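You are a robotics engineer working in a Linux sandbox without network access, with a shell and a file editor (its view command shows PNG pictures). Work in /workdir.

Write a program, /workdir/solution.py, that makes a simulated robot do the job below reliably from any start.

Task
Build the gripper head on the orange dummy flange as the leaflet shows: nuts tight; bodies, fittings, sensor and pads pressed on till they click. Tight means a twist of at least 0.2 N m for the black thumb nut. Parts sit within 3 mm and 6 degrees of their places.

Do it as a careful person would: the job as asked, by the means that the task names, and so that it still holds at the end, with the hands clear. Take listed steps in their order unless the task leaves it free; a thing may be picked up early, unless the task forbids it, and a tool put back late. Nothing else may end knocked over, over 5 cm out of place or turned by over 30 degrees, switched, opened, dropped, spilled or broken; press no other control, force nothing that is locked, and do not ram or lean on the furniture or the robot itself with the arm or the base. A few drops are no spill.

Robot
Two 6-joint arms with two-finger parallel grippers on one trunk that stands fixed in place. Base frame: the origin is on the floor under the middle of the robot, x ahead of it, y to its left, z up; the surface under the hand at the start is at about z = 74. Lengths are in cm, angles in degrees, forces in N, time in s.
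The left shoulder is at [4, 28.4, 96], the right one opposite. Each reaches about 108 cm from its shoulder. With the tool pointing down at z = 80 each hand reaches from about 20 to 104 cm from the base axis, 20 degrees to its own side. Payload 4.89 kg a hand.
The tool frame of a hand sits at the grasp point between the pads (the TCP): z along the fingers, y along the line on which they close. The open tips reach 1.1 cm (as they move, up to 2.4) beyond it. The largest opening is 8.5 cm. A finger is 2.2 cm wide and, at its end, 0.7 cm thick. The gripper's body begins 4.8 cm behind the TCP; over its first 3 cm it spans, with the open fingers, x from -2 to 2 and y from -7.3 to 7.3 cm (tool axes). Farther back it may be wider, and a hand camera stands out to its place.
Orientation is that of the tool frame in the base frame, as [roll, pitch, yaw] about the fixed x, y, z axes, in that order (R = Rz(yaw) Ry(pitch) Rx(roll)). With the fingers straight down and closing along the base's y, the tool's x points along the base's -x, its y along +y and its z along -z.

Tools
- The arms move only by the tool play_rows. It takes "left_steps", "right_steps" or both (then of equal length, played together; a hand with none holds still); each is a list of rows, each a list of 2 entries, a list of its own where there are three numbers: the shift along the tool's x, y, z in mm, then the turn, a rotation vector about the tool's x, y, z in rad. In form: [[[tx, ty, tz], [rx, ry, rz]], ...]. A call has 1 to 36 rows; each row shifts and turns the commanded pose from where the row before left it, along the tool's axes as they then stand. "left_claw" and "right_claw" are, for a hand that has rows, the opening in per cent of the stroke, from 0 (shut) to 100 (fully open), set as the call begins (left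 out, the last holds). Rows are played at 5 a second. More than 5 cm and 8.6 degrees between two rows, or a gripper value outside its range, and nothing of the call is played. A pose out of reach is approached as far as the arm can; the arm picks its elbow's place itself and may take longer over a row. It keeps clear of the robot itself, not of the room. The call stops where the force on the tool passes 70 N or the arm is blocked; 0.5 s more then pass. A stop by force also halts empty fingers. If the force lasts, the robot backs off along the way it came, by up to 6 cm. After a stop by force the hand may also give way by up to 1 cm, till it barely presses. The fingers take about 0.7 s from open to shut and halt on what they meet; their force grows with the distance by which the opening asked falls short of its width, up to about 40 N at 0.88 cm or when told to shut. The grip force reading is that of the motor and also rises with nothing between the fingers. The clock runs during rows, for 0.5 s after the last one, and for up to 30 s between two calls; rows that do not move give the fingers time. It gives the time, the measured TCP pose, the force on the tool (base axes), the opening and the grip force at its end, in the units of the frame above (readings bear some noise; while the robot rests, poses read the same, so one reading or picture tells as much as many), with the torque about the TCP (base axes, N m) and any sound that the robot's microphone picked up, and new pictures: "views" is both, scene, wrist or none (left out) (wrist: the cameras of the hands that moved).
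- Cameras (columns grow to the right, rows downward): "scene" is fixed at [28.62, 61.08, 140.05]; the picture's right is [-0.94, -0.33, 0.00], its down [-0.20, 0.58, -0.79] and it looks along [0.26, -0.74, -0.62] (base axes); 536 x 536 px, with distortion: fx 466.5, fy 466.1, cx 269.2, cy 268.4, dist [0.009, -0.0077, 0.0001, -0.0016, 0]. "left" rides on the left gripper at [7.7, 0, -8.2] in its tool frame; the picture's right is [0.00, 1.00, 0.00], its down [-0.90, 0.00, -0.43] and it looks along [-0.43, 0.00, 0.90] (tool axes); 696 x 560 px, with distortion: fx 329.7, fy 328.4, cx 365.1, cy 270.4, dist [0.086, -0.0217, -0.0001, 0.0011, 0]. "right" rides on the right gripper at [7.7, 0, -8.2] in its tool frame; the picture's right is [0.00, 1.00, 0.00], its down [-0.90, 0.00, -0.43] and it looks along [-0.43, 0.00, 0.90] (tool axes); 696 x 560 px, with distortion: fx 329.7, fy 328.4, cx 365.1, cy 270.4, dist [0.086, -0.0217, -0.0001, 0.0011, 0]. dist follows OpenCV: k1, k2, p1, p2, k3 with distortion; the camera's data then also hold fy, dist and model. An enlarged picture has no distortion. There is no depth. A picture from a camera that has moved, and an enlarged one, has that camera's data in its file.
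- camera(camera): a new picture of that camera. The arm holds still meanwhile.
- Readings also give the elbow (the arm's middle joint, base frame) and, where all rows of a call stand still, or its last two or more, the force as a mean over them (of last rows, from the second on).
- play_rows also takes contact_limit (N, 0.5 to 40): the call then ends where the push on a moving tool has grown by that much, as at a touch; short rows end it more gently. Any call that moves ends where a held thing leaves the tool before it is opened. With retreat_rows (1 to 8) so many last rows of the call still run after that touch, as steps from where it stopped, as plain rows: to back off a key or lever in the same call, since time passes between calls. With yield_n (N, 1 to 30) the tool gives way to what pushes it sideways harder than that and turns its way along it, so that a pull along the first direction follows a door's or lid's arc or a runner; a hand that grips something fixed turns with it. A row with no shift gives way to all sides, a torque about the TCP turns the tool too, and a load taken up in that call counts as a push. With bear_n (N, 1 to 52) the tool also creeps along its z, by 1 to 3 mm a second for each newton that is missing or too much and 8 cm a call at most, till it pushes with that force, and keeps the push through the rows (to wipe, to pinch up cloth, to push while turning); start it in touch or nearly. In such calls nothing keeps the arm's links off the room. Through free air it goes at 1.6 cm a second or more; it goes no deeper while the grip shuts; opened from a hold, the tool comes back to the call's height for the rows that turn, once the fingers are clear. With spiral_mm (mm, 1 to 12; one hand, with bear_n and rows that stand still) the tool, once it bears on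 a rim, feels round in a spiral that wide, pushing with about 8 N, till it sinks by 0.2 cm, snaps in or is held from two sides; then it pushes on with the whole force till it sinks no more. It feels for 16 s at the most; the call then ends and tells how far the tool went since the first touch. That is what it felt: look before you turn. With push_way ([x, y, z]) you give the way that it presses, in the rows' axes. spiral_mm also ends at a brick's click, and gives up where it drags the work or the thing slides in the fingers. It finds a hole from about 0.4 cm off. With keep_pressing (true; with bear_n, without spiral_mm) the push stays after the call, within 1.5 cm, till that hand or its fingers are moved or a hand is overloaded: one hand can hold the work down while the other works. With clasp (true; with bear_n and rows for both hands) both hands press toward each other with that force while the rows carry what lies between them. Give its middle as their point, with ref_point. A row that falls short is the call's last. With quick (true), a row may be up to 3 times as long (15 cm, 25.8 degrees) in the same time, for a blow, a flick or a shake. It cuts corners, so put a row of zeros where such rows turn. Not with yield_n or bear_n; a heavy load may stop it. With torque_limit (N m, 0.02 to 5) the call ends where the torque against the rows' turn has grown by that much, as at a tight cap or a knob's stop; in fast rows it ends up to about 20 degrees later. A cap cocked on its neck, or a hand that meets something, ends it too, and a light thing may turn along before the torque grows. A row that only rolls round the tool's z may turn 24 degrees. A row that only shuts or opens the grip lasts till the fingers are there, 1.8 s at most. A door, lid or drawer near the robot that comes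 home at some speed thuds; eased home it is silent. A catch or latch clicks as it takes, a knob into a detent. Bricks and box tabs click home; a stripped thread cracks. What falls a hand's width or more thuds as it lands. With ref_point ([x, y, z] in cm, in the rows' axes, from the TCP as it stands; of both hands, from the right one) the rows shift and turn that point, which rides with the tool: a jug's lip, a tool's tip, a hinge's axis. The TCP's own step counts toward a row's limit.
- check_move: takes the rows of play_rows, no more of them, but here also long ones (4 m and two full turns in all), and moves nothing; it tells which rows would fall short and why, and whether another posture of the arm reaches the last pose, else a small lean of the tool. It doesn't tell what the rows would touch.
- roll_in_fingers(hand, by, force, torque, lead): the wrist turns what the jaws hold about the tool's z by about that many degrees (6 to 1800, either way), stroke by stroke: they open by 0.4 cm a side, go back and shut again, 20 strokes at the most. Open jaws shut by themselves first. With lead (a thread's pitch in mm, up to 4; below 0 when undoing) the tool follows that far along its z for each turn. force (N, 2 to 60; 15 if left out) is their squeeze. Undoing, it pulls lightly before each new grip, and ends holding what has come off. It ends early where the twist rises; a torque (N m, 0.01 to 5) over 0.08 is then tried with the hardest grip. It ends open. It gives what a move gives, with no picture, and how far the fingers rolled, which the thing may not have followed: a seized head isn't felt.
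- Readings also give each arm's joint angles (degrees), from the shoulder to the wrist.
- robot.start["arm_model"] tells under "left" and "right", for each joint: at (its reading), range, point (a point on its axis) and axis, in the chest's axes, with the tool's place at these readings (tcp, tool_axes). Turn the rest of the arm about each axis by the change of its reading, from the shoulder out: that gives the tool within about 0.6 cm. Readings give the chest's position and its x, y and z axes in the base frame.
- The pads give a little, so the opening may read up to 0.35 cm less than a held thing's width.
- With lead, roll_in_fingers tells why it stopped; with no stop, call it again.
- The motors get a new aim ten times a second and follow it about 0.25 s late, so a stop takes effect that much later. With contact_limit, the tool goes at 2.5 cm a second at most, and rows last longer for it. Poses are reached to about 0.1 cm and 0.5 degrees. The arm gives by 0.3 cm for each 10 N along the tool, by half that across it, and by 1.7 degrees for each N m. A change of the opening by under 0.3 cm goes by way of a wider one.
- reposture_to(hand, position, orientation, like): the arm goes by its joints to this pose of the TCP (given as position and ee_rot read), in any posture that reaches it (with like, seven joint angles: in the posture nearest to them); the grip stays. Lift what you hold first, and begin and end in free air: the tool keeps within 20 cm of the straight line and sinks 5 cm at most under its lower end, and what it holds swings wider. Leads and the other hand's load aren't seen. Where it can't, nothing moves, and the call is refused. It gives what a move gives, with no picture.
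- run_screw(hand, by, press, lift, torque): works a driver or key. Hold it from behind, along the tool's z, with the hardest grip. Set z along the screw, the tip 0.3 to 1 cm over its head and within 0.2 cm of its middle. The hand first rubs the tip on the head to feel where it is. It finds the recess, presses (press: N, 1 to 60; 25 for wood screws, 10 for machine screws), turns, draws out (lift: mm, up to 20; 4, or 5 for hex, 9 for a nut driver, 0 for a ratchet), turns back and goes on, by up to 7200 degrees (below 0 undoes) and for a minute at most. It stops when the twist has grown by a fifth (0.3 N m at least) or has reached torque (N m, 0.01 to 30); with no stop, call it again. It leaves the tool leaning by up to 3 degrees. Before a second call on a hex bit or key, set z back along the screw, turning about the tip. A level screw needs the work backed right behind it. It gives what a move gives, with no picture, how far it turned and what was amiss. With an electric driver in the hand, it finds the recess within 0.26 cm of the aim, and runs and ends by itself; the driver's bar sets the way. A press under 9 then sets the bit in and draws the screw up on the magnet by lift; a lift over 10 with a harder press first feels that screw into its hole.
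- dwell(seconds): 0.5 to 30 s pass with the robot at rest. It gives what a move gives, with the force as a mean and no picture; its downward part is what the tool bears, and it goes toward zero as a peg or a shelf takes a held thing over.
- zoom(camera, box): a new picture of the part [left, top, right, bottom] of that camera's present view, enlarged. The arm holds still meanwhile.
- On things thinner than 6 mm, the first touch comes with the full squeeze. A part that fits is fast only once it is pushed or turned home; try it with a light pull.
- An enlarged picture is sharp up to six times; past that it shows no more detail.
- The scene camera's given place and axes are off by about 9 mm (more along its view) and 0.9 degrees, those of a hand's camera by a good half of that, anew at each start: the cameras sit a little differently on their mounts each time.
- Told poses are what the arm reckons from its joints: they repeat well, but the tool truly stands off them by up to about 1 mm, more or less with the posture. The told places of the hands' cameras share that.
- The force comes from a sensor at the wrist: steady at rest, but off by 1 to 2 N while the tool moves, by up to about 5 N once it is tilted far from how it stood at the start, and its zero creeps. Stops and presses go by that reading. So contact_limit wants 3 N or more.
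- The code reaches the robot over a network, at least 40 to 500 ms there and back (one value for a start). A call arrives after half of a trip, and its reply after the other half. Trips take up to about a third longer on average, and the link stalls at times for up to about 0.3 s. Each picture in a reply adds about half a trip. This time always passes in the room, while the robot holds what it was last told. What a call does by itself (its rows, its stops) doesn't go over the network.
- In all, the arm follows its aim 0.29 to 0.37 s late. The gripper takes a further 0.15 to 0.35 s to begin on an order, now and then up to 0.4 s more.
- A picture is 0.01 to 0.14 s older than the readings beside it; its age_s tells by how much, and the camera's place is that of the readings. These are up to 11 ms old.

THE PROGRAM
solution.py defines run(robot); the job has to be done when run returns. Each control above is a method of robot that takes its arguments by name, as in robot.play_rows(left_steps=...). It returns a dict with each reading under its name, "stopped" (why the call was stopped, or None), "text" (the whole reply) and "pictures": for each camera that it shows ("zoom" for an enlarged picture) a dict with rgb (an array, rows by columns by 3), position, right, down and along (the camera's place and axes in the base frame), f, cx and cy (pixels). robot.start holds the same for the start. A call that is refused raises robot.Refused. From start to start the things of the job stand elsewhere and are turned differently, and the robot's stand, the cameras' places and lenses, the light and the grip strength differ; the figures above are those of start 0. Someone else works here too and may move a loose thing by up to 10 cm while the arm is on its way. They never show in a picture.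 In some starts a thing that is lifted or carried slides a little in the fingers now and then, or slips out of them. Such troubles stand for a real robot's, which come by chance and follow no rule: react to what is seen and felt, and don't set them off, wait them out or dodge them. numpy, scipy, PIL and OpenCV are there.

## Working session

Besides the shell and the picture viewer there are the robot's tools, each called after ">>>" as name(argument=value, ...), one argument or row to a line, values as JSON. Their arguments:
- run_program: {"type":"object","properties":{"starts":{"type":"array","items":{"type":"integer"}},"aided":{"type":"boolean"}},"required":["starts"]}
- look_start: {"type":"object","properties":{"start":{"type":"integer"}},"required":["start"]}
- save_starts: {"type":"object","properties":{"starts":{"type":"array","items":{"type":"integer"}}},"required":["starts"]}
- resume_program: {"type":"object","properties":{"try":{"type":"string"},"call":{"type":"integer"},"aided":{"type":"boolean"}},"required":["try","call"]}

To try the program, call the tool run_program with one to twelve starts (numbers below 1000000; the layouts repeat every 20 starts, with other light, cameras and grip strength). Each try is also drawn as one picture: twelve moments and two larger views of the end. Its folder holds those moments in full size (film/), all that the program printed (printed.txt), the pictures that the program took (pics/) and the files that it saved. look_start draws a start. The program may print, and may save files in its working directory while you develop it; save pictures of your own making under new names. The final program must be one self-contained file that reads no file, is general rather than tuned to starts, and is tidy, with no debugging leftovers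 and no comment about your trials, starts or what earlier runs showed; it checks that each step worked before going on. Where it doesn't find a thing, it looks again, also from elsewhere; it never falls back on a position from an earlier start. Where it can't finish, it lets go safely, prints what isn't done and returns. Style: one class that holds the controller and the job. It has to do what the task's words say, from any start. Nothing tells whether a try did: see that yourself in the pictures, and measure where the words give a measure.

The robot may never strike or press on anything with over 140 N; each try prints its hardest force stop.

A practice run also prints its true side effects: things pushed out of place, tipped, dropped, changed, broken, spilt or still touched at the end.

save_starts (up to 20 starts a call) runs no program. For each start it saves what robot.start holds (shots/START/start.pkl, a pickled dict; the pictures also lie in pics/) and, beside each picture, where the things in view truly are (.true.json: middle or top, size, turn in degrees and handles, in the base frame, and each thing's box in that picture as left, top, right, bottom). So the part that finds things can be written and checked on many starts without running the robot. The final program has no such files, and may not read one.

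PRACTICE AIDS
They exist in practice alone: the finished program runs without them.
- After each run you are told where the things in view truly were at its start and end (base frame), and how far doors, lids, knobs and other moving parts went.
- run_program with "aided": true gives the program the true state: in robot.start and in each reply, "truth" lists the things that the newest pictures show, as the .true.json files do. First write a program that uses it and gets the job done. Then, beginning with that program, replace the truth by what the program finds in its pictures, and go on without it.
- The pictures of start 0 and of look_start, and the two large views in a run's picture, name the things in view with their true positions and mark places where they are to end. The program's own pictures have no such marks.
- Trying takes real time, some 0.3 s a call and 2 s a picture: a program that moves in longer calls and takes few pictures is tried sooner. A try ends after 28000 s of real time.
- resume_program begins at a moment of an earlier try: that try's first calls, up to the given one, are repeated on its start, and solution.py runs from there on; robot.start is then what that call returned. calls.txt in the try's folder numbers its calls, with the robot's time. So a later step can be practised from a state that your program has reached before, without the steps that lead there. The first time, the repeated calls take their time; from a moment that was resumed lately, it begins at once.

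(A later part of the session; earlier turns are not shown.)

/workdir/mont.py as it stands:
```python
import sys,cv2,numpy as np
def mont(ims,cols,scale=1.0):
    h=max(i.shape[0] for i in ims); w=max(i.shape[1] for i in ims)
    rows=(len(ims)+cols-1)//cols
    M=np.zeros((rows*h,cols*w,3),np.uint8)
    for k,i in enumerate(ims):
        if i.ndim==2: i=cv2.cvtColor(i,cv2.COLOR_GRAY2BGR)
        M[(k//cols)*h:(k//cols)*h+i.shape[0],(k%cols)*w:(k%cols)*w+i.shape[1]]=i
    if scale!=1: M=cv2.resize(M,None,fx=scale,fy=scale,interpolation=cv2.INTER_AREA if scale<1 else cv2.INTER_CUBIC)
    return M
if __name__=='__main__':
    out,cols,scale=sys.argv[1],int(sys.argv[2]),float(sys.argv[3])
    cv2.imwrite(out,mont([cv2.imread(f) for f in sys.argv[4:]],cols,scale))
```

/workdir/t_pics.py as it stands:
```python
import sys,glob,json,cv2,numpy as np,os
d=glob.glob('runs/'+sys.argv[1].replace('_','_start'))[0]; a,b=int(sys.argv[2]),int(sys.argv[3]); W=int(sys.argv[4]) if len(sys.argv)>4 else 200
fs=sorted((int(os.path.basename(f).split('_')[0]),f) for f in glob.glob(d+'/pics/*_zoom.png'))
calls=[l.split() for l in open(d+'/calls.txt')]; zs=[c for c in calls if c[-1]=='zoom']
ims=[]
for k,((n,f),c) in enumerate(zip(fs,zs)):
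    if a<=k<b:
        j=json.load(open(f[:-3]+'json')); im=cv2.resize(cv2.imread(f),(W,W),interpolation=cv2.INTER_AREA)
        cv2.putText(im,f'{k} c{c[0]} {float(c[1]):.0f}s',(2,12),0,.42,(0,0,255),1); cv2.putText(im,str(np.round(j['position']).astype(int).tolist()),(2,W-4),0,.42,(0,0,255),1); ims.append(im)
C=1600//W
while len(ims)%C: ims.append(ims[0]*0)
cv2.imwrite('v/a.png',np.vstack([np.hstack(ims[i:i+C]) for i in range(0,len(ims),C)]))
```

```bash
cd /workdir && cat src/40_finder.py src/45_grips.py
```

```text
# ---------------------------------------------------------------------------------- finding the parts

def resting(form, rotation, place):
    """The pose of a turned shape that rests on the level of a place, with its middle over it."""
    middle = apply(rotation, form.middle)
    return shift(*(place - [middle[0], middle[1], apply(rotation, form.corners)[:, 2].min()])) @ rotation


def middle_of(part):
    return apply(part.pose, part.form.middle)


def is_among(thing, things):
    return any(thing is other for other in things)


def points_of(part):
    """Points all over a part, as balls of no size."""
    return np.c_[apply(part.pose, part.form.cloud), np.zeros(len(part.form.cloud))]


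def ground_level(bench, point):
    x, y, _ = apply(inverse(bench), point)
    return MAT_LEVEL - (0 if MAT[0] < x < MAT[1] and MAT[2] < y < MAT[3] else MAT_THICKNESS)


def settled(part):
    """A part's pose, put straight if it is as near to one of its ways to rest as can be measured."""
    up = part.pose[2, :3]
    ups = [rotation[2, :3] * [side, side, 1] for rotation, _ in RESTS[part.kind] for side in BOTH]
    off = np.cross(max(ups, key=lambda way: way @ up), up)
    if np.linalg.norm(off) * part.form.radius ** 1.5 > 0.2:
        return part.pose
    return part.pose @ twist([*part.form.middle, *off]) @ shift(*-part.form.middle)


def grounded(part, bench):
    """A part's pose, put at the table's level if it is near that."""
    pose = settled(part)
    lift = max(ground_level(bench, point) - point[2] for point in apply(pose, part.form.cloud))
    return shift(z=lift) @ pose if abs(lift) < 0.45 else pose


def set_aside(view, thing, width):
    """Takes the edges along a thing's outline off the view's sharp edges, so that no part is made of them."""
    line = outline(view, thing.form, thing.pose)
    covered, thickness = np.zeros(view.sharp.shape, np.uint8), int(width * ground_scale(view))
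    for pixel, half in zip(line.pixels, line.normals[:, ::-1] * [0.5, -0.5] * line.lengths[:, None]):
        cv2.line(covered, *np.rint([pixel - half, pixel + half]).astype(int).tolist(), 1, thickness)
    view.sharp = view.sharp & (covered == 0)


def ground_scale(view):
    return view.focal[0] / (view.pose[2, 3] - MAT_LEVEL)


def strange_spots(view, table, things):
    """Clusters of edges over the table that lie on none of the things."""
    scale = ground_scale(view)
    free = view.valid & silhouette(view, [table], 1.5 * scale) & ~silhouette(view, things + view.screens, 0.3 * scale)
    strong = (view.sharp & free).astype(np.uint8)
    _, labels, stats, _ = cv2.connectedComponentsWithStats(strong)
    strong &= (stats[:, 2:4].max(axis=1) > 0.45 * scale)[labels]
    joined = cv2.dilate(strong, cv2.getStructuringElement(cv2.MORPH_ELLIPSE, (int(0.7 * scale),) * 2))
    count, labels = cv2.connectedComponents(joined)
    rim = ~view.valid | silhouette(view, view.screens, 0.3 * scale)
    spots = []
    for label in range(1, count):
        cluster = labels == label
        pixels = np.argwhere(cluster & (strong > 0))[:, ::-1]
        length = len(pixels) / 2.5 / scale
        if length > 2:
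            spots.append(Record(view=view, pixels=pixels, length=length, whole=not (cluster & rim).any(), free=free))
    return spots


def plan_of(spot, place, half, scale):
    """The surroundings of a spot as its camera would see them if it looked straight down."""
    view, size = spot.view, int(2 * half * scale)
    plan = Record(pose=moved_to(turn("x", 180), view.pose[:3, 3]), centre=np.zeros(2), screens=[],
                  focal=np.full(2, scale * (view.pose[2, 3] - place[2])), valid=np.ones((size, size), bool))
    plan.centre = size / 2 - project(plan, place)
    grid = np.stack(np.meshgrid(np.arange(size), np.arange(size)), axis=-1).reshape(-1, 2)
    pixels = project(view, on_level(plan, grid, place[2])).reshape(size, size, 2)
    plan.field = edge_field(sample(view.rgb, pixels)) * sample(spot.free.astype(np.float32), pixels)[..., None]
    return plan


def guesses(spot, level, kind, rests):
    """The poses in which a kind of part, resting on a level, fits a spot best, each with its merit."""
    form = FORMS[kind]
    scale, found = float(np.clip(45 / form.radius, 7, 14)), []
    points = on_level(spot.view, spot.pixels, level + 1)
    centre, extent = (points.min(axis=0) + points.max(axis=0)) / 2, np.ptp(points, axis=0)[:2]
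    near = sample(spot.view.rgb, (spot.pixels[:, None] + np.array([[4, 0], [-4, 0], [0, 4], [0, -4]]))[:8000])
    if np.linalg.norm(extent) < 0.6 * form.radius or any(tint(near, colour).sum() < 15 for colour in form.hues):
        return []
    plan = plan_of(spot, centre, extent.max() / 2 + 1.4 * form.radius + 2, scale)
    for rotation, period in rests:
        height = apply(resting(form, rotation, np.zeros(3)), form.middle)[2]
        place = on_level(plan, project(plan, centre), level + height)[0] - height * UP
        swing = np.linalg.norm(apply(rotation, form.corners - form.middle)[:, :2], axis=1).max() * scale
        tried = []
        for yaw in period * fractions(np.radians(period) * swing, 3):
            pose = resting(form, turn("z", yaw) @ rotation, place)
            line = outline(plan, form, pose)
            pixels, length = best_shift(plan.field, line, (extent / 2 + 0.3 * form.radius) * scale)
            way = on_level(plan, project(plan, centre) + pixels, level + height)[0] - place
            tried.append(((length - 0.25 * line.lengths.sum()) / scale, shift(*way[:2]) @ pose))
        merits = np.array([merit for merit, _ in tried])
        peaks = np.flatnonzero((merits >= np.roll(merits, 1)) & (merits >= np.roll(merits, -1)))
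        count = max(period // (90 if kind == "pad" else 180), 1)
        found += [tried[k] for k in peaks[np.argsort(-merits[peaks])[:count]]]
    return found


def measure(views, kind, pose, others, reach=0.3, propped=False):
    """A part fitted to the views from a rough pose, with how well they bear it out.

    A propped part may lie higher than that pose and aslant."""
    form = FORMS[kind]
    if propped:
        pose = fit(views, form, pose, [1, 1, 0.6, 15, 15, 15], (1, 0.6, 0.5, 0.4, 0.3, 0.3, 0.2), others)
    if propped and kind == "beam":
        slid = [pose @ shift(x) for x in np.arange(-6, 6.1, 0.3)]
        pose = max(slid, key=lambda tried: edge_length(views, form, tried, others))
        pose = fit(views, form, pose, [1, 1, 0.6, 15, 15, 15], (0.5, 0.4, 0.3, 0.2), others)
    tilt = 8 / form.radius ** 1.5
    pose = fit(views, form, pose, [1, 1, 0.1, tilt, tilt, 10], (reach, 0.3, 0.2, 0.15, 0.15), others)
    match = agreement(views, form, pose, others, 0.1 * (len(views) > 1))
    enough = 1.12 if form.hues else 1.42
    sure = min(match.edges, match.colours) > 0.5 and match.edges + match.explained > enough and match.merit > 2
    return Record(kind=kind, form=form, pose=pose, match=match, sure=sure)


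def is_credible(part, table, things):
    """Whether enough of a part is seen, and it is over the table and cuts into nothing."""
    below = apply(inverse(table.pose), [middle_of(part)]) * [1, 1, 0] - UP
    return (part.sure and part.match.length > 4 * part.form.radius and outside(table.form, below)[0] < 0.1
            and clearance(points_of(part), things) > -0.45)


def levels_under(spot, table, supports):
    """The heights of the table and of the flat tops on which what a spot shows may lie."""
    levels = {ground_level(table.pose, on_level(spot.view, spot.pixels.mean(axis=0), MAT_LEVEL + 1)[0])}
    for thing in supports:
        for piece in thing.form.pieces:
            top = apply(thing.pose, piece.top.mean(axis=0))[2]
            below = on_level(spot.view, spot.pixels[::5], top + 0.7) - 1.1 * UP
            if np.ptp(piece.top[:, 1]) > 2 and (outside(thing.form, apply(inverse(thing.pose), below)) < 0).any():
                levels.add(round(top, 1))
    return levels


def candidates(spot, views, rests, level, things, propped):
    """The parts that could be what a spot shows, fitted to all the views from the best guesses."""
    found = [(merit, kind, pose) for kind in rests for merit, pose in guesses(spot, level, kind, rests[kind])]
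    for merit, kind, pose in sorted(found, key=lambda entry: -entry[0])[:7]:
        if merit <= (-3.5 if propped else 0):
            break
        rough = measure([spot.view], kind, pose, things)
        if rough.match.colours > 0.4 and (rough.match.merit > -1 or kind in FLAT and rough.match.edges > 0.45):
            for aslant in {False, propped}:
                part = measure(views, kind, rough.pose, things, propped=aslant)
                DEBUG(None, [part])
                if kind == "beam" and part.sure:
                    over = measure(views, kind, part.pose @ BEAM_OVER, things)
                    part = max(part, over, key=lambda one: one.match.merit)
                yield part


def identify(spot, views, kinds, table, things, supports):
    """The part that explains a spot best, or None.  Upright poses are tried first, then lying and leaning ones."""
    upright, lying = ({kind: RESTS[kind][some] for kind in kinds} for some in (slice(1), slice(1, None)))
    leaning = {kind: LEANS for kind in kinds if supports and kind in SLENDER}
    best = None
    for rests, level in itertools.product((upright, lying, leaning), sorted(levels_under(spot, table, supports))):
        if rests is leaning and best and best.match.explained > 0.8:
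            break
        for part in candidates(spot, views, rests, level, things, bool(supports)):
            if is_credible(part, table, things) and (not best or part.match.merit > best.match.merit):
                best = part
        if best and best.match.explained > 0.88 and (not supports or best.kind in FLAT and best.match.edges > 0.88):
            break
    return best


def find_parts(views, bench, things, wanted, supports=()):
    """Those of the wanted kinds of part that the views show besides the things that are known.

    They are sought on the table and on the supports, which are some of the things."""
    wanted = list(wanted)
    parts, tried, table = [], set(), Record(form=TABLE_TOP, pose=bench)
    covers = [thing for thing in things if not is_among(thing, supports)]
    for view, thing in itertools.product(views, [table, *supports]):
        set_aside(view, thing, 0.5 if thing is table else 0.35)
    spots = [strange_spots(view, table, covers) for view in views]
    while True:
        fresh = [spot for some in spots for spot in some if (id(spot.view), spot.pixels.tobytes()) not in tried]
        if not fresh or not wanted:
            return parts
        spot = max(fresh, key=lambda spot: spot.length * (1 if spot.whole else 0.15))
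        tried.add((id(spot.view), spot.pixels.tobytes()))
        part = identify(spot, views, sorted(set(wanted)), table, things + parts, supports)
        DEBUG(spot, part)
        if part:
            parts.append(part)
            wanted.remove(part.kind)
            spots = [strange_spots(view, table, covers + parts) if silhouette(view, [part], 0).any() else some
                     for view, some in zip(views, spots)]


# ------------------------------------------------------------------------------------ grips and seats

ROUND = ("nut", "fitting", "sensor")
SLENDER = ("fitting", "sensor", "jaw")
CLICKING = ("body", "fitting", "sensor", "pad")
FLAT = ("plate", "beam")
PUSH = 4.0
MAKESHIFT = 70  # a grip that costs this much will do to lay a part aside, but not to put it on

# For each kind: its widths across y and x where it is held, the heights at which it may be held (best first),
# and how far the finger tips go past that place.
HOLDS = {
    "plate": ((4.8,), (0.4,), 0.25),
    "beam": ((3.62,), (0.7,), 0.45),
    "nut": ((2.56,), (0.96,), 0.6),
    "body": ((5.38, 3.97), (1.7, 2.4), 1.1),
    "fitting": ((1.58,), (2.95,), 1.15),
    "sensor": ((1.3,), (4.2, 5.2, 3.2, 2.1), 1.6),
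    "jaw": ((0.8, 1.6), (3.4, 4.0), 1.3),
    "pad": ((1.5, 2.3), (1.1, 1.8), 0.75),
}


def holds_of(kind):
    """The places at which a kind of part can be held, as frames in it, with their widths and what speaks against each.

    A part that lies badly may also be held end to end, by a collar or, if it is flat, off its middle or by an edge."""
    form, (widths, heights, _) = FORMS[kind], HOLDS[kind]
    holds = [(shift(z=height) @ turn("z", 90 * quarter), width, 8 * rank + 3 * (kind == "jaw") * quarter)
             for quarter, width in enumerate(widths) for rank, height in enumerate(heights)]
    if kind == "jaw":
        holds += [(shift(z=1.64) @ turn("z", yaw), width, MAKESHIFT) for yaw, width in ((0, 1.29), (90, 2.19))]
    if kind not in FLAT:
        return holds + [(shift(*form.middle) @ turn("x", 90), 2 * form.middle[2], 25)]
    for side in BOTH:
        holds += [(shift(side * share * form.radius, 0, heights[0]), widths[0], MAKESHIFT + 60 * share)
                  for share in (0.25, 0.45)]
        holds.append((shift(0, side * (widths[0] / 2 - 1), heights[0]) @ turn("x", 90), 2 * heights[0], MAKESHIFT))
    return holds


def grip_table(rows):
    """Grips as columns: the tool's pose in the part's frame and the width when it holds the part, the same two
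    as it comes in, and the cost."""
    return Record(**dict(zip(("tools", "widths", "approaches", "spans", "costs"), map(np.array, zip(*rows)))))


@functools.lru_cache(maxsize=None)
def grips_of(kind):
    """The ways to hold a kind of part with the finger pads flat on it."""
    depth, rows = HOLDS[kind][2], []
    for frame, width, cost in holds_of(kind):
        fingers = hand_balls(width + 0.16)
        for tilt, short, aside in itertools.product(range(-180, 180, 15), (0, 0.3, 0.6, 0.9, 1.15, 1.4),
                                                    (0, -0.55, 0.55, -0.85, 0.85)):
            if depth - short > 0.1:
                tool = frame @ TOOL_DOWN @ turn("y", tilt) @ shift(aside, 0, depth - short - tip_reach(width))
                balls = carried(tool[None], fingers)[0]
                if (outside(FORMS[kind], balls[:, :3]) > balls[:, 3]).all():
                    rows.append((tool, width, tool, width, cost + 12 * short + 26 * aside ** 2))
    return grip_table(rows)


@functools.lru_cache(maxsize=None)
def askew_grips(kind):
    """Makeshift grips for which the hand comes in askew, so that the fingers have to span more than the width."""
    rows = []
    for (frame, width, cost), tilt, roll, yaw, deeper in itertools.product(
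            holds_of(kind), range(-180, 180, 15), range(-30, 31, 10), (0, -20, 20), (-0.6, -0.3, 0, 0.5, 1)):
        square = frame @ TOOL_DOWN @ turn("y", tilt) @ shift(z=HOLDS[kind][2])
        tips = square @ turn("x", roll) @ turn("z", yaw) @ shift(z=deeper)
        x, y, z = apply(inverse(tips), FORMS[kind].cloud).T
        met, held, far = (y[(np.abs(x) < half) & (z < depth)] for half, depth in ((1.2, 0.05), (1.2, -0.35), (4, -4.5)))
        if (roll or yaw) and len(held) and not len(far) and max(np.ptp(met) - 0.3, 0.85 * width) < np.ptp(held) < 7:
            span = np.ceil(4 * np.ptp(met)) / 4
            rows.append((square @ shift(z=deeper - tip_reach(width)), width,
                         tips @ shift(0, (met.min() + met.max()) / 2, -tip_reach(span)), span,
                         MAKESHIFT + cost % MAKESHIFT + abs(roll) + abs(yaw) + 30 * (1 - deeper)))
    return grip_table(rows)


def some_of(table, chosen):
    return Record(**{name: values[chosen] for name, values in vars(table).items()})


def joined(tables):
    return Record(**{name: np.concatenate([getattr(table, name) for table in tables]) for name in vars(tables[0])})


def grips_under(kind, cost):
    return some_of(grips_of(kind), grips_of(kind).costs < cost)


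def alike(kind, pose):
    """The poses in which a part fills the same room as in this one."""
    if kind in ROUND and is_lying(pose):
        pose = pose @ turn("z", np.degrees(np.arctan2(pose[2, 1], pose[2, 0])))
    step = 15 if kind in ROUND and not is_lying(pose) else 180
    return np.array([pose @ turn("z", yaw) for yaw in range(0, 360, step)])


def leaflet_seats():
    """The parts' places in the bench frame, in the leaflet's order, with what each sits on and how deep."""
    def seat(kind, host, depth, x, y, z):
        return Record(kind=kind, form=FORMS[kind], host=host, depth=depth, place=shift(x, y, z) @ turn("z", 90))

    flange = Record(kind="flange", form=FLANGE, place=np.eye(4))
    plate = seat("plate", flange, STUD_TOP - DISC_TOP, 0, 0, DISC_TOP)
    beam = seat("beam", flange, STUD_TOP - PLATE_TOP, 0, 0, PLATE_TOP)
    beam.form = PLAIN_BEAM
    nuts = [seat("nut", flange, STUD_TOP - BEAM_TOP, 0, side * STUD, BEAM_TOP) for side in BOTH]
    bodies = [seat("body", beam, 0.91, 0, side * POST, BEAM_TOP) for side in BOTH]
    fittings = [seat("fitting", beam, 1.0, 0, side * PORT, BEAM_TOP - 1) for side in BOTH]
    sensor = seat("sensor", beam, 1.0, 0, 0, BEAM_TOP - 1)
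    jaws = [seat("jaw", body, 1.41, *(body.place[:3, 3] + [side * SLOT, 0, 1.57]))
            for body in bodies for side in (1, -1)]
    pads = [seat("pad", jaw, 1.8, *(jaw.place[:3, 3] + 2.8 * UP)) for jaw in jaws]
    return [plate, beam, *nuts, *bodies, *fittings, sensor, *jaws, *pads]


def cheapest(plans):
    return min((plan for plan in plans if plan and np.isfinite(plan.cost)), key=lambda plan: plan.cost, default=None)


def nearest_alike(kind, pose, near):
    """Of the poses in which a part fills the same room, the one that is turned least from another."""
    yaw = heading(inverse(pose) @ near)
    return pose @ turn("z", yaw if kind in ROUND else 180 * round(yaw / 180))


def pushes(part):
    """Ways to push a part along with the finger tips: where they meet it, their direction, and where it ends.

    A low part can also be dragged by its top."""
    points = apply(part.pose, part.form.cloud) - middle_of(part)
    gyration = np.mean(points[:, :2] ** 2) * 1.5
    for yaw, aside in itertools.product(range(0, 360, 30), (0, -0.7, 0.7) if part.form.radius > 3 else (0,)):
        way, across = turn("z", yaw)[:3, :2].T
        met = points[np.abs(points @ across - aside * (points @ across).max()) < 0.5]
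        point = middle_of(part) + way * (met @ way).min() + across * aside * (points @ across).max()
        moved = Record(kind=part.kind, form=part.form, pose=part.pose)
        for _ in range(20):
            middle = middle_of(moved)
            swing = np.cross(UP, apply(moved.pose @ inverse(part.pose), point) - middle)
            step = np.linalg.solve(np.eye(3) + np.outer(swing, swing) / gyration, way * PUSH / 20)
            moved.pose = twist([*(middle + step), 0, 0, swing @ step / gyration]) @ shift(*-middle) @ moved.pose
        yield Record(point=point, way=way, moved=moved, on_top=False)
        if not aside and np.ptp(points[:, 2]) < part.form.radius:
            moved = Record(kind=part.kind, form=part.form, pose=shift(*(PUSH - 1) * way) @ part.pose)
            yield Record(point=middle_of(part), way=way, moved=moved, on_top=True)
```

```bash
cd /workdir && ls runs | tail -15; python t_pics.py 030_228 0 40; cat dev.py
```

```text
028_start222
028_start223
029_start213
030_start213
030_start216
030_start224
030_start225
030_start226
030_start227
030_start228
030_start229
030_start230
030_start231
030_start233
030_start236
import pickle,glob,os,sys,json,time
SRC=''.join(open(f).read() for f in sorted(glob.glob('/workdir/'+os.environ.get('SRC','src')+'/*.py'))); open('/tmp/all.py','w').write(SRC); exec(compile(SRC,'/tmp/all.py','exec'))
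from mont import mont
np.set_printoptions(precision=3,suppress=True,linewidth=200)
def L(n): return pickle.load(open('/workdir/runs/'+n+'.pkl','rb'))
def draw(view,things,scale=1,crop=None,col=(255,0,255),base=None):
    im=np.clip(view.rgb[...,::-1],0,255).astype(np.uint8).copy() if base is None else base
    if scale!=1 and base is None: im=cv2.resize(im,None,fx=scale,fy=scale,interpolation=2)
    for t in things:
        try: o=outline(view,t.form,t.pose,[x for x in things if x is not t])
        except Exception as e: continue
        for p in o.pixels: cv2.circle(im,tuple(np.rint(((p+.5)*scale-.5)*16).astype(int).tolist()),12,col,-1,cv2.LINE_AA,4)
    return im
def load_log(d):
    log=pickle.load(open(f'{d}/log.pk','rb'))
    for e in log: e['pic']['rgb']=cv2.imdecode(e['pic']['rgb'],1)
    return log
def mkview(e,corr=np.eye(4)):
    tool=told_camera(e['pic'])@inverse(CAMERA_MOUNT)
    v=view_of(e['pic'],corr,[Record(form=hand_shape(e['gap']),pose=tool)]); v.tool=tool; v.hand=e['hand']; v.tag=e['tag']; return v
KN={'brown adapter plate':'plate','gripper beam':'beam','steel jaw':'jaw','black thumb nut':'nut','black gripper body':'body','blue air fitting':'fitting','orange finger pad':'pad'}
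def truth(s): return [(KN.get(t['name'],t['name']),np.array(t['centre']),t['yaw'],t['tilt']) for t in json.load(open(f'/workdir/shots/{s%20}/pics/000_scene.true.json'))['things']]
def DEBUG(*a): pass
def survey(d):
    cal=pickle.load(open('/workdir/cal.pk','rb'))[d]; log=load_log(d)
    V=[mkview(e,cal[e['hand']][1]) for e in log if e['tag']=='survey']
    bs=[cal[h][0] for h in HANDS]
    bench=shift(*np.mean([b[:2,3] for b in bs],0),MAT_LEVEL)@turn('z',np.mean([heading(b) for b in bs]))
    return V,bench,[Record(form=f,pose=pickle.load(open('/workdir/leaf.pk','rb'))[d] if f is LEAFLET else bench) for f in (FLANGE,RACKS,LEAFLET,MACHINE)]
def show(v,form,pose,others=(),size=260,label=''):
    line=outline(v,form,pose,others); c=project(v,apply(pose,form.middle)); sc=pixels_per_cm(v,apply(pose,form.middle)); r=min(form.radius,5)*sc*1.15; k=size/2/r
    M=np.array([[k,0,size/2-k*c[0]],[0,k,size/2-k*c[1]]]); im=cv2.warpAffine(np.clip(v.rgb[...,::-1],0,255).astype(np.uint8),M,(size,size),flags=2)
    if len(line.index)>7:
        slack=1+.025*sc; m,cl=nearest_edges(v,line,1.5*slack); f=np.sqrt(cl)*np.exp(-(m/slack)**4)
        for p,q in zip(line.pixels@M[:,:2].T+M[:,2],f): cv2.circle(im,tuple(np.rint(p*16).astype(int).tolist()),14,(0,int(255*q),int(255*(1-q))),-1,cv2.LINE_AA,4)
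    cv2.putText(im,label,(3,14),0,.5,(0,255,255),1); return im
def offline_job(d):
    s=int(d.split('start')[1]); st=pickle.load(open(f'/workdir/shots/{s%20}/start.pkl','rb'))
    job=GripperHeadJob(Record(start=st)); cal=pickle.load(open('/workdir/cal.pk','rb'))[d]
    m=np.mean([cal[h][0] for h in HANDS],0); job.bench=shift(*m[:2,3],MAT_LEVEL)@turn('z',heading(m)); job.flanges={h:cal[h][0] for h in HANDS}
    job.leaflet=Record(form=LEAFLET,pose=pickle.load(open('/workdir/leaf.pk','rb'))[d]); job.choose_rests()
    job.loose=[Record(kind=k,form=FORMS[k],pose=p) for k,p in pickle.load(open(d+'/parts.pk','rb'))]
    return job
def slope(T): return 180-lean(T)

_x=open('/workdir/x_log.py').read(); exec(_x[_x.index('NAMED ='):_x.index('def save_state')])
def NOTE(*a): pass
def PLAN(*a): pass
def rdir(a): return glob.glob('/workdir/runs/'+a.replace('_','_start'))[0]
def state_job(a,n):
    d=rdir(a); s=int(d.split('start')[1]); job=GripperHeadJob(Record(start=pickle.load(open(f'/workdir/shots/{s%20}/start.pkl','rb'))))
    job.__dict__.update(Loader(open(f'{d}/state{n}.pk','rb')).load())
    job.seats[1].form=PLAIN_BEAM; return job
def run_views(a,numbers):
    d=rdir(a); log=pickle.load(open(d+'/log.pk','rb')); N=pickle.load(open(d+'/notes.pk','rb')); out=[]
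    for k in numbers:
        e=log[k]; v=mkview(dict(e,pic=dict(e['pic'],rgb=cv2.imdecode(e['pic']['rgb'],1))),N['corr'][e['hand']]); v.truth=e.get('truth'); v.number=k; out.append(v)
    return out
def P(*a): print(*a)
def fm(v,n=2): return np.round(v,n)

def sh(seat,pl): return pl and f'{pl.part.kind} {pl.hand} cost {pl.cost:.0f} w {pl.width}/{pl.span} slopes {180 - lean(pl.take):.0f},{180 - lean(pl.put):.0f} grip {fm(inverse(pl.grip)[:3,3],1)}' + (f' DETOUR {fm(middle_of(pl.goal),0)} lean {lean(pl.goal.pose):.0f}' if pl.goal is not seat else '')
def chain(job,steps=5):
    seat=job.open_seats()[0]
    for i in range(steps):
        t=time.time(); pl=job.choose(seat)
        if not pl:
            pl=cheapest(job.plan_push(part,p) for part in job.loose if part.kind==seat.kind for p in pushes(part))
            print('     push',pl and (round(pl.cost),fm(pl.start[:3,3],1),fm(pl.end[:3,3],1),round(slope(pl.start))),f'{time.time()-t:.0f}s',flush=True); return
        print('    ',sh(seat,pl),f'{time.time()-t:.0f}s',flush=True)
        if pl.goal is seat: return
        job.forget(pl.part); job.loose.append(pl.goal)
        if pl.goal.kind in FLAT and lean(pl.goal.pose)<60: pl.goal.pose=resting(pl.goal.form,turn('z',heading(pl.goal.pose)),np.r_[middle_of(pl.goal)[:2],MAT_LEVEL])
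```

View /workdir/v/a.png

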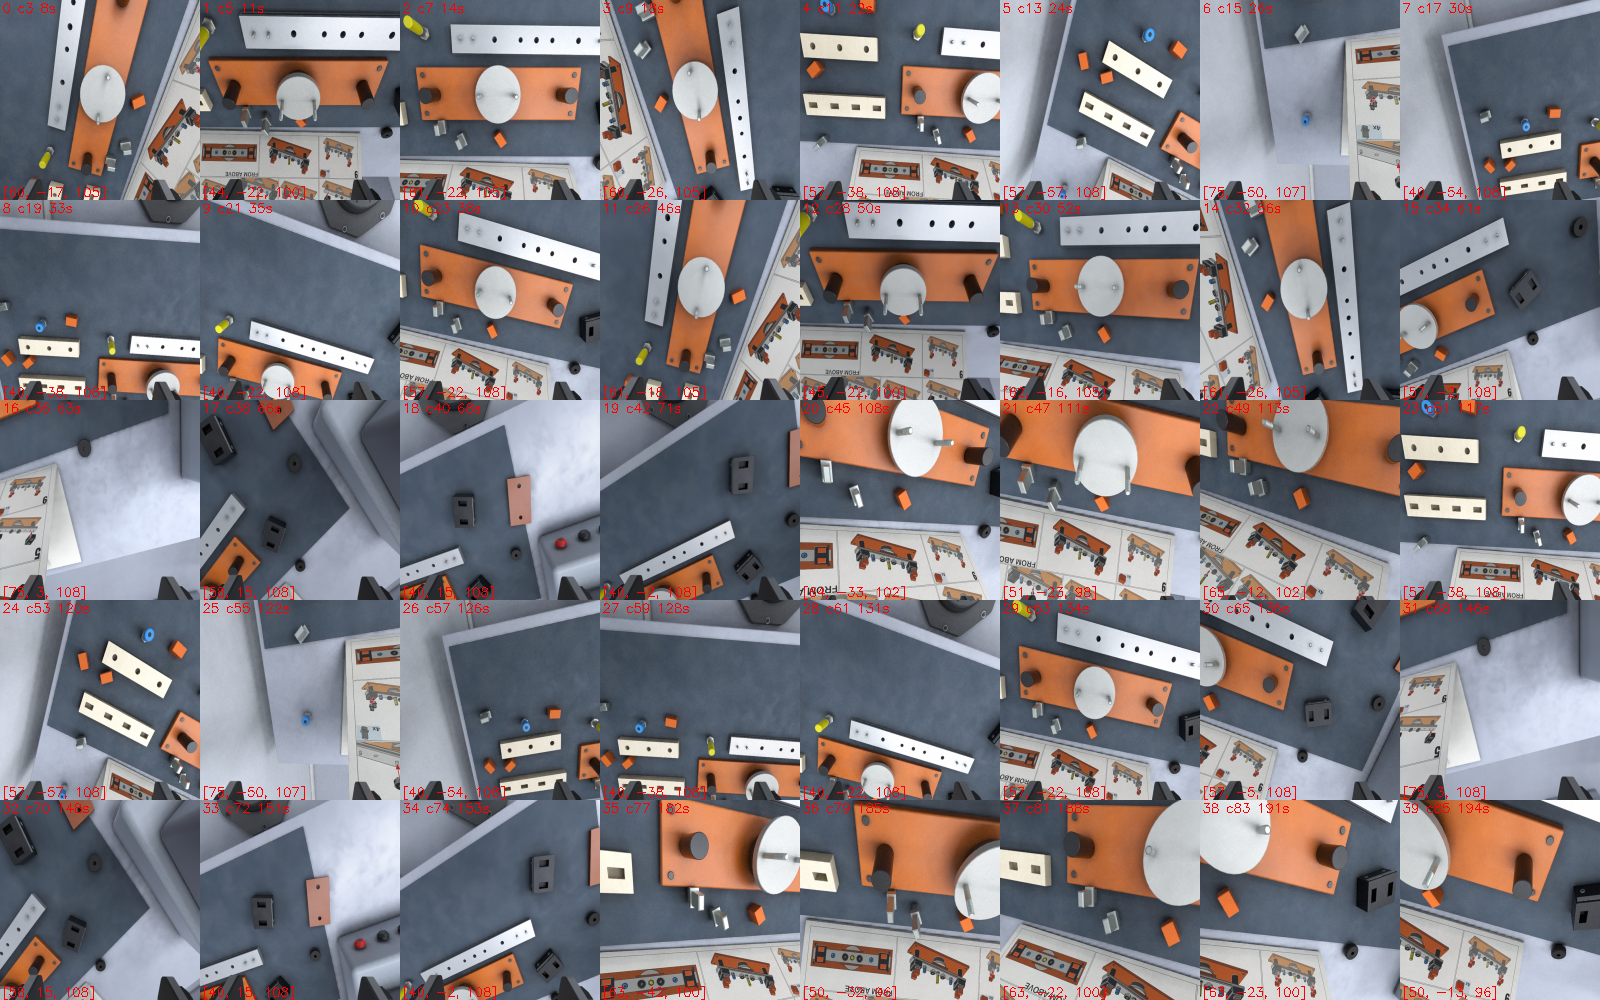

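```bash
cd /workdir && cat src/30_vision.py; ls runs/030_start228; ls runs/030_start228/pics | head; cat runs/030_start228/pics/$(ls runs/030_start228/pics | grep zoom.json | head -1)
```

```text
# ------------------------------------------------------------------------------------------- pictures

def told_camera(picture):
    left, _, right = np.linalg.svd(np.c_[picture["right"], picture["down"], picture["along"]])
    pose = shift(*picture["position"])
    pose[:3, :3] = left @ right
    return pose


def view_of(picture, correction, screens=()):
    """A picture as a pinhole view.  The screens are the things in front of it that ride with the camera."""
    focal = np.array([picture["f"], picture.get("fy", picture["f"])], float)
    centre = np.array([picture["cx"], picture["cy"]], float)
    rgb = np.ascontiguousarray(picture["rgb"])
    valid = np.full(rgb.shape[:2], 255, np.uint8)
    if picture.get("dist") is not None:
        lens = np.array([[focal[0], 0, centre[0]], [0, focal[1], centre[1]], [0, 0, 1]])
        rgb, valid = (cv2.undistort(image, lens, np.asarray(picture["dist"], float)) for image in (rgb, valid))
    valid = cv2.erode(valid, np.ones((9, 9), np.uint8), borderValue=0) == 255
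    smooth = cv2.GaussianBlur(rgb.astype(np.float32), (0, 0), 0.9)
    told = told_camera(picture)
    field = edge_field(smooth) * valid[..., None]
    return Record(rgb=smooth, field=field, sharp=np.linalg.norm(cv2.GaussianBlur(field, (0, 0), 1), axis=2) > 0.4,
                  valid=valid, focal=focal, centre=centre, told=told, pose=told @ correction, screens=list(screens))


def project(view, points, camera=None):
    local = apply(inverse(view.pose if camera is None else camera), points)
    return local[..., :2] / np.maximum(local[..., 2:], 0.5) * view.focal + view.centre


def on_level(view, pixels, z):
    """Where the rays through the pixels meet the height z."""
    flat = (np.atleast_2d(pixels) - view.centre) / view.focal
    rays = np.c_[flat, np.ones(len(flat))] @ view.pose[:3, :3].T
    eye = view.pose[:3, 3]
    return eye + rays * ((z - eye[2]) / np.minimum(rays[:, 2:], -0.05))


def in_picture(view, pixels):
    rows, columns = view.valid.shape
    spots = np.rint(np.clip(pixels, 0, [columns - 1, rows - 1])).astype(int)
    return view.valid[spots[..., 1], spots[..., 0]]


def sample(image, pixels):
    return cv2.remap(image, pixels.astype(np.float32), None, cv2.INTER_LINEAR, borderMode=cv2.BORDER_REPLICATE)


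def pixels_per_cm(view, point):
    return view.focal[0] / max(apply(inverse(view.pose), point)[2], 1.0)


def unhidden(view, points, others):
    """Which points are neither behind one of the other things nor behind the fingers."""
    eye, clear = view.pose[:3, 3], np.ones(len(points), bool)
    rays = unit(points - eye)
    for other in itertools.chain(others, view.screens):
        offset = apply(other.pose, other.form.middle) - eye
        near = clear & (offset @ offset - (rays @ offset) ** 2 < other.form.radius ** 2)
        if near.any():
            back = inverse(other.pose)
            clear[near] = ~hidden_by(other.form, apply(back, points[near]), apply(back, eye))
    return clear


def outline(view, form, pose, others=()):
    """The edge samples of a shape that the view shows: indices, pixels and unit normals in the picture."""
    index = np.flatnonzero(in_picture(view, project(view, apply(pose, form.points))))
    if len(index):
        eye = apply(inverse(pose), view.pose[:3, 3])
        sight = unit(eye - form.points[index])
        one, other, along = (np.einsum("ij,ij->i", sight, way[index]) for way in (form.one, form.other, form.along))
        facing = np.where(form.crease[index], np.maximum(one, other) > 0.12, one * other < 0)
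        index = index[facing & (abs(along) < 0.97)]
        index = index[~hidden_by(form, form.points[index], eye)]
        index = index[unhidden(view, apply(pose, form.points[index]), others)]
    pixels = project(view, apply(pose, form.points[index]))
    tangents = (project(view, apply(pose, form.points[index] + 0.01 * form.along[index])) - pixels) * 100
    return Record(index=index, pixels=pixels, normals=unit(tangents[:, ::-1] * [1, -1]),
                  lengths=np.linalg.norm(tangents, axis=1) * form.length[index])


def nearest_edges(view, line, reach):
    """For each sample of an outline: the way along its normal to the best edge in reach, and how clear it is."""
    span = int(np.ceil(reach)) + 2
    steps = np.arange(-span, span + 1)
    spots = line.pixels[:, None] + steps[:, None] * line.normals[:, None]
    side = (line.normals[:, ::-1] * [1, -1])[:, None]
    before, middle, after = (sample(view.rgb, spots + k * side) for k in (-1.5, 0, 1.5))
    profile = (before + middle + after) / 3
    across = np.linalg.norm(profile[:, 2:] - profile[:, :-2], axis=2) / 2
    lengthwise = np.linalg.norm(after - before, axis=2)[:, 1:-1] / 3
    clearness = np.maximum(across - 1.3 * lengthwise, 0)
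    clearness = clearness ** 2 / (clearness ** 2 + 9)
    inner = across[:, 1:-1]
    peaks = (inner >= across[:, :-2]) & (inner > across[:, 2:])
    merit = peaks * clearness[:, 1:-1] * inner ** 0.3 * np.exp(-(steps[2:-2] / reach) ** 2)
    rows, best = np.arange(len(merit)), merit.argmax(axis=1)
    low, top, high = (across[rows, best + k] for k in range(3))
    fine = np.clip(0.5 * (high - low) / np.maximum(2 * top - low - high, 1e-6), -0.5, 0.5)
    return steps[2:-2][best] + fine, clearness[rows, best + 1] * peaks[rows, best]


def edge_field(rgb):
    """Two numbers a pixel: a vector that is about 1 long on a sharp edge and turns twice as fast as the edge."""
    gx, gy = (cv2.Sobel(rgb, -1, *order, ksize=1, scale=0.5) for order in ((1, 0), (0, 1)))
    field = cv2.GaussianBlur(np.dstack([(gx * gx - gy * gy).sum(axis=2), (2 * gx * gy).sum(axis=2)]), (0, 0), 0.8)
    slope = np.sqrt(np.linalg.norm(field, axis=2))
    ridge = cv2.morphologyEx(slope, cv2.MORPH_TOPHAT, np.ones((7, 7), np.uint8))
    return field * ((ridge / (slope + 0.01)) ** 2 / (cv2.dilate(ridge, np.ones((3, 3), np.uint8)) ** 2 + 7))[..., None]


def doubled(normals):
    x, y = normals.T
    return np.c_[x * x - y * y, 2 * x * y]


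def best_shift(field, line, reach):
    """The shift, within reach, that lays most of an outline on edges, and the length that then lies on them."""
    reach = np.broadcast_to(np.ceil(reach).astype(int), 2)
    spots = np.rint(line.pixels).astype(int)
    low, size = spots.min(axis=0), np.ptp(spots, axis=0) + 1
    stamp = np.zeros((size[1], size[0], 2), np.float32)
    np.add.at(stamp, tuple((spots - low).T[::-1]), doubled(line.normals) * line.lengths[:, None])
    window = cv2.warpAffine(field, np.c_[np.eye(2), reach - low], tuple((size + 2 * reach).tolist()))
    _, length, _, corner = cv2.minMaxLoc(cv2.matchTemplate(window, stamp, cv2.TM_CCORR))
    return corner - reach, length


def edge_equations(view, form, pose, reach, others):
    """How a shape's edges miss those in a view, and how that changes as each edge point moves in the room.

    With a long reach the outline is matched as a whole, with a short one sample by sample."""
    line = outline(view, form, pose, others)
    if len(line.index) < 8:
        return None
    points = apply(pose, form.points[line.index])
    scale = pixels_per_cm(view, points.mean(axis=0))
    if reach > 0.65:
        misses, trust = line.normals @ best_shift(view.field, line, reach * scale)[0], 0.3
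    else:
        pixels = float(np.clip(reach * scale, 2.5, 45))
        misses, clearness = nearest_edges(view, line, pixels)
        trust = clearness / (1 + (3 * misses / pixels) ** 2)
    local = apply(inverse(view.pose), points)
    slope = line.normals * view.focal / local[:, 2:]
    slope = np.c_[slope, -np.einsum("ij,ij->i", slope, local[:, :2]) / local[:, 2]] @ view.pose[:3, :3].T
    noise = 0.7 + 0.015 * scale
    weights = trust / noise ** 2 * np.minimum(line.lengths / scale / 0.5, 1)
    return Record(points=points, slope=slope, misses=misses, weights=weights)


def leverage(equations, frame):
    """How the misses change with a twist of the edge points about a frame."""
    slope = equations.slope @ frame[:3, :3]
    return np.c_[slope, np.cross(apply(inverse(frame), equations.points), slope)]


def stiffness(spread):
    return 1 / np.r_[spread[:3], np.radians(spread[3:])] ** 2


def fit(views, form, pose, spread, reaches, others=(), frame=None):
    """Moves a shape onto its edges in the views.  The spread says how far it may be off, in the frame's axes."""
    if frame is None:
        frame = shift(*apply(pose, form.middle))
    local, offset = inverse(frame) @ pose, np.zeros(6)
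    for reach in reaches:
        matrix, pull = np.diag(stiffness(spread)), -stiffness(spread) * offset
        for view in views:
            equations = edge_equations(view, form, pose, reach, others)
            if equations:
                lever = leverage(equations, frame)
                matrix += lever.T @ (lever * equations.weights[:, None])
                pull += lever.T @ (equations.weights * equations.misses)
        offset += np.linalg.solve(matrix, pull)
        pose = frame @ twist(offset) @ local
    return pose


def calibrate(views, bench, correction):
    """Finds both the bench and how a camera truly sits on its hand, from views of the flange."""
    prior = np.r_[stiffness([3, 3, 0.15, 0.3, 0.3, 5]), stiffness([0.6, 0.6, 0.6, 0.8, 0.8, 0.8])]
    start, offset = moved_to(bench, [*bench[:2, 3], MAT_LEVEL]), np.r_[np.zeros(6), untwist(correction)]
    for reach in (4, 2, 0.6, 0.6, 0.5, 0.4, 0.3, 0.3, 0.2, 0.15, 0.1, 0.1, 0.1):
        matrix, pull = np.diag(prior), -prior * offset
        for view in views:
            view.pose = view.told @ correction
            equations = edge_equations(view, FLANGE, bench, reach, ())
            if equations:
                lever = np.c_[leverage(equations, bench), -leverage(equations, view.pose)]
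                matrix += lever.T @ (lever * equations.weights[:, None])
                pull += lever.T @ (equations.weights * equations.misses)
        offset += np.linalg.solve(matrix, pull)
        bench, correction = start @ twist(offset[:6]), twist(offset[6:])
    for view in views:
        view.pose = view.told @ correction
    return bench, correction


def tint(rgb, colour):
    """How well pixels agree with a colour name, from 0 to 1, whatever the light."""
    red, green, blue = np.moveaxis(np.log(rgb + 12), -1, 0)
    signs = {"orange": np.minimum((red - green - 0.14) / 0.1, (red - blue - 0.32) / 0.15),
             "blue": (blue - red - 0.5) / 0.2,
             "yellow": np.minimum((green - blue - 0.25) / 0.15, (green - red + 0.25) / 0.1)}
    signs["brown"] = signs["orange"]
    return np.clip(signs[colour] if colour in signs else 1 - np.max(list(signs.values()), axis=0), 0, 1)


def silhouette(view, things, margin):
    """The pixels that the things cover, widened by so many pixels."""
    mask = np.zeros(view.valid.shape, np.uint8)
    for thing in things:
        for piece in thing.form.pieces:
            corners = apply(inverse(view.pose) @ thing.pose, np.vstack([piece.foot, piece.top]))
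            ahead, behind = corners[corners[:, 2] > 1][:, None], corners[corners[:, 2] <= 1]
            cuts = ahead + (behind - ahead) * (ahead[..., 2:] - 1) / (ahead - behind)[..., 2:]
            if len(ahead):
                pixels = project(view, np.vstack([ahead[:, 0], cuts.reshape(-1, 3)]), np.eye(4))
                cv2.fillConvexPoly(mask, cv2.convexHull(np.rint(pixels).astype(np.int32)), 1)
    return cv2.dilate(mask, cv2.getStructuringElement(cv2.MORPH_ELLIPSE, (2 * int(margin) + 1,) * 2)) > 0


def alongside(points, directions, line, across, beyond):
    """Which points of edges, with their doubled directions, run beside which samples of an outline."""
    offsets = points[:, None] - line.pixels
    x, y = line.normals.T
    return ((np.abs(offsets[..., 0] * x + offsets[..., 1] * y) < across)
            & (np.abs(offsets[..., 0] * y - offsets[..., 1] * x) < line.lengths / 2 + beyond)
            & (directions @ doubled(line.normals).T > 0.6))


def explained_edges(view, thing, line, slack, others):
    """How many pixels of sharp edge the view shows on a thing, and how many of them its outline explains."""
    points = np.argwhere(silhouette(view, [thing], slack + 1) & view.sharp)[:, ::-1]
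    stride = 1 + len(points) // 400
    points = points[::stride]
    points = points[unhidden(view, on_level(view, points, apply(thing.pose, thing.form.middle)[2]), others)]
    close = alongside(points, unit(view.field[points[:, 1], points[:, 0]]), line, slack + 1, 2.0)
    return stride * len(points) / 2.5, stride * close.any(axis=1).sum() / 2.5


def skin_tints(view, form, pose, others):
    """For each colour of a shape, how well the pixels on it agree with that colour."""
    eye = apply(inverse(pose), view.pose[:3, 3])
    index = np.flatnonzero(np.einsum("ij,ij->i", unit(eye - form.skin), form.skin_normals) > 0.25)
    points = apply(pose, form.skin[index])
    pixels = project(view, points)
    seen = ~hidden_by(form, form.skin[index], eye) & in_picture(view, pixels) & unhidden(view, points, others)
    for colour in set(form.skin_colours[index[seen]]):
        chosen = seen & (form.skin_colours[index] == colour)
        yield colour, tint(sample(view.rgb, pixels[None, chosen])[0], colour)


def agreement(views, form, pose, others=(), play=0.0):
    """How well the views bear out a shape, which may be off by the play in each of them.

    Gives the share of its edges that is seen, the share of the edges seen on it that it explains, the share of
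    its colours, the length of edge that is in view, and a merit that weighs all the evidence."""
    sums, tints = np.zeros(4), {}
    for view in views:
        here = fit([view], form, pose, [play, play, 1e-3, 0.01, 0.01, 0.3], (2 * play, play), others) if play else pose
        line = outline(view, form, here, others)
        if len(line.index) < 8:
            continue
        scale = pixels_per_cm(view, apply(here, form.points[line.index]).mean(axis=0))
        slack = 1.0 + 0.025 * scale
        misses, clearness = nearest_edges(view, line, 1.5 * slack)
        merged = alongside(line.pixels, doubled(line.normals), line, 3.0, 0.0) | np.eye(len(misses), dtype=bool)
        lengths = line.lengths / merged.sum(axis=1)
        found = lengths @ (merged * np.sqrt(clearness) * np.exp(-(misses / slack) ** 4)).max(axis=1)
        thing = Record(form=form, pose=here)
        sums += np.array([found, lengths.sum(), *explained_edges(view, thing, line, slack, others)]) / scale
        for colour, values in skin_tints(view, form, here, others):
            tints.setdefault(colour, []).extend(values)
    found, expected, seen, explained = sums
    return Record(edges=found / max(expected, 2.0), explained=explained / max(seen, 2.0), length=expected,
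                  colours=min((np.mean(tints.get(colour, 0.0)) for colour in form.hues or tints), default=0.0),
                  merit=explained - 0.5 * (expected - found) - (seen - explained))


def ground_grid(frame, limits, cell, z):
    xs, ys = np.arange(limits[0], limits[1], cell), np.arange(limits[2], limits[3], cell)
    return apply(frame, np.stack(np.meshgrid(xs, ys, [z], indexing="ij"), axis=-1)[:, :, 0])


def best_rectangle(evidence, cell, length, width, yaws):
    """The cell and yaw at which a rectangle holds the most evidence and its rim the least, with that merit."""
    half = int(np.hypot(length, width) / 2 / cell) + 4
    x, y = np.mgrid[-half:half + 1, -half:half + 1] * cell
    best = (-np.inf, None, None)
    for yaw in yaws:
        cos, sin = np.cos(np.radians(yaw)), np.sin(np.radians(yaw))
        beyond = np.maximum(np.abs(x * cos + y * sin) - length / 2, np.abs(y * cos - x * sin) - width / 2)
        inside = np.clip(0.5 - beyond / cell, 0, 1)
        rim = np.clip(3 - beyond / cell, 0, 1) - inside
        merits = cv2.filter2D(evidence.astype(np.float32), -1, inside / inside.sum() - 0.7 * rim / rim.sum(),
                              borderType=cv2.BORDER_CONSTANT)
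        if merits.max() > best[0]:
            best = (float(merits.max()), np.unravel_index(merits.argmax(), merits.shape), yaw)
    return best


def find_flange(views):
    """The rough bench frame, from the view that shows the flange's orange base best; None if none shows it."""
    grid = ground_grid(np.eye(4), (15, 120, -70, 70), 0.5, MAT_LEVEL + 0.9)
    found = []
    for view in views:
        pixels = project(view, grid)
        orange = tint(sample(view.rgb, pixels), "orange") * in_picture(view, pixels)
        merit, cell, yaw = best_rectangle(orange, 0.5, 8, 31, range(-45, 46, 3))
        if merit > 0.25:
            guess = shift(*grid[cell][:2], MAT_LEVEL) @ turn("z", yaw)
            for slide in (0, -1.5, 1.5, -3, 3):
                pose = fit([view], FLANGE, guess @ shift(y=slide), [3, 3, 0.5, 0.5, 0.5, 5], (1.5, 1, 1, 0.6, 0.4, 0.3))
                match = agreement([view], FLANGE, pose)
                found.append((match.length * match.edges ** 2, match.edges, pose))
    _, edges, pose = max(found, key=lambda entry: entry[0], default=(0, 0, None))
    return shift(*pose[:2, 3], MAT_LEVEL) @ turn("z", heading(pose)) if edges > 0.5 else None


def edge_length(views, form, pose, others):
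    """How much of a shape's outline lies on sharp edges, summed over the views."""
    total = 0.0
    for view in views:
        line = outline(view, form, pose, others)
        if len(line.index):
            near = sample(view.field, line.pixels + np.arange(-2, 3)[:, None, None] * line.normals)
            total += (near * doubled(line.normals)).sum(axis=2).max(axis=0) @ form.length[line.index]
    return total


def find_leaflet(views, bench, last=None):
    """The leaflet, which stands somewhere behind the flange or, if it has been found before, near that place."""
    def offsets(xs, ys, yaws):
        return [shift(x, y) @ turn("z", yaw) for x, y, yaw in itertools.product(xs, ys, yaws)]

    if last:
        pose, rounds = last.pose, [offsets(np.arange(0, 3, 0.7), [0], range(-6, 7, 2))]
    else:
        pose, rounds = bench, [offsets((-0.5, 0, 0.6), [0], [0]), offsets([0], np.arange(-8, 8, 0.6), [0]),
                               offsets((-0.5, 0, 0.5), [0], (-1.5, 0, 1.5))]
    others, spread = [Record(form=FLANGE, pose=bench)], [1, 1, 0.02, 0.1, 0.1, 2]
    for some in rounds:
        poses = [fit(views, LEAFLET, pose @ offset, spread, (0.5, 0.3, 0.2), others) for offset in some]
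        pose = max(poses, key=lambda tried: edge_length(views, LEAFLET, tried, others))
    return Record(form=LEAFLET, pose=pose)
calls.txt
film
film.png
pics
printed.txt
solution.py
000_left.json
000_left.png
000_right.json
000_right.png
000_scene.json
000_scene.png
004_zoom.json
004_zoom.png
006_zoom.json
006_zoom.png
{"position": [60.19, -17.34, 104.76], "right": [0.9653, 0.2611, 0.0007], "down": [0.235, -0.8699, 0.4336], "along": [0.1137, -0.4184, -0.9011], "f": 518.9, "cx": 348.6, "cy": 408.7, "age_s": 0.023}
```

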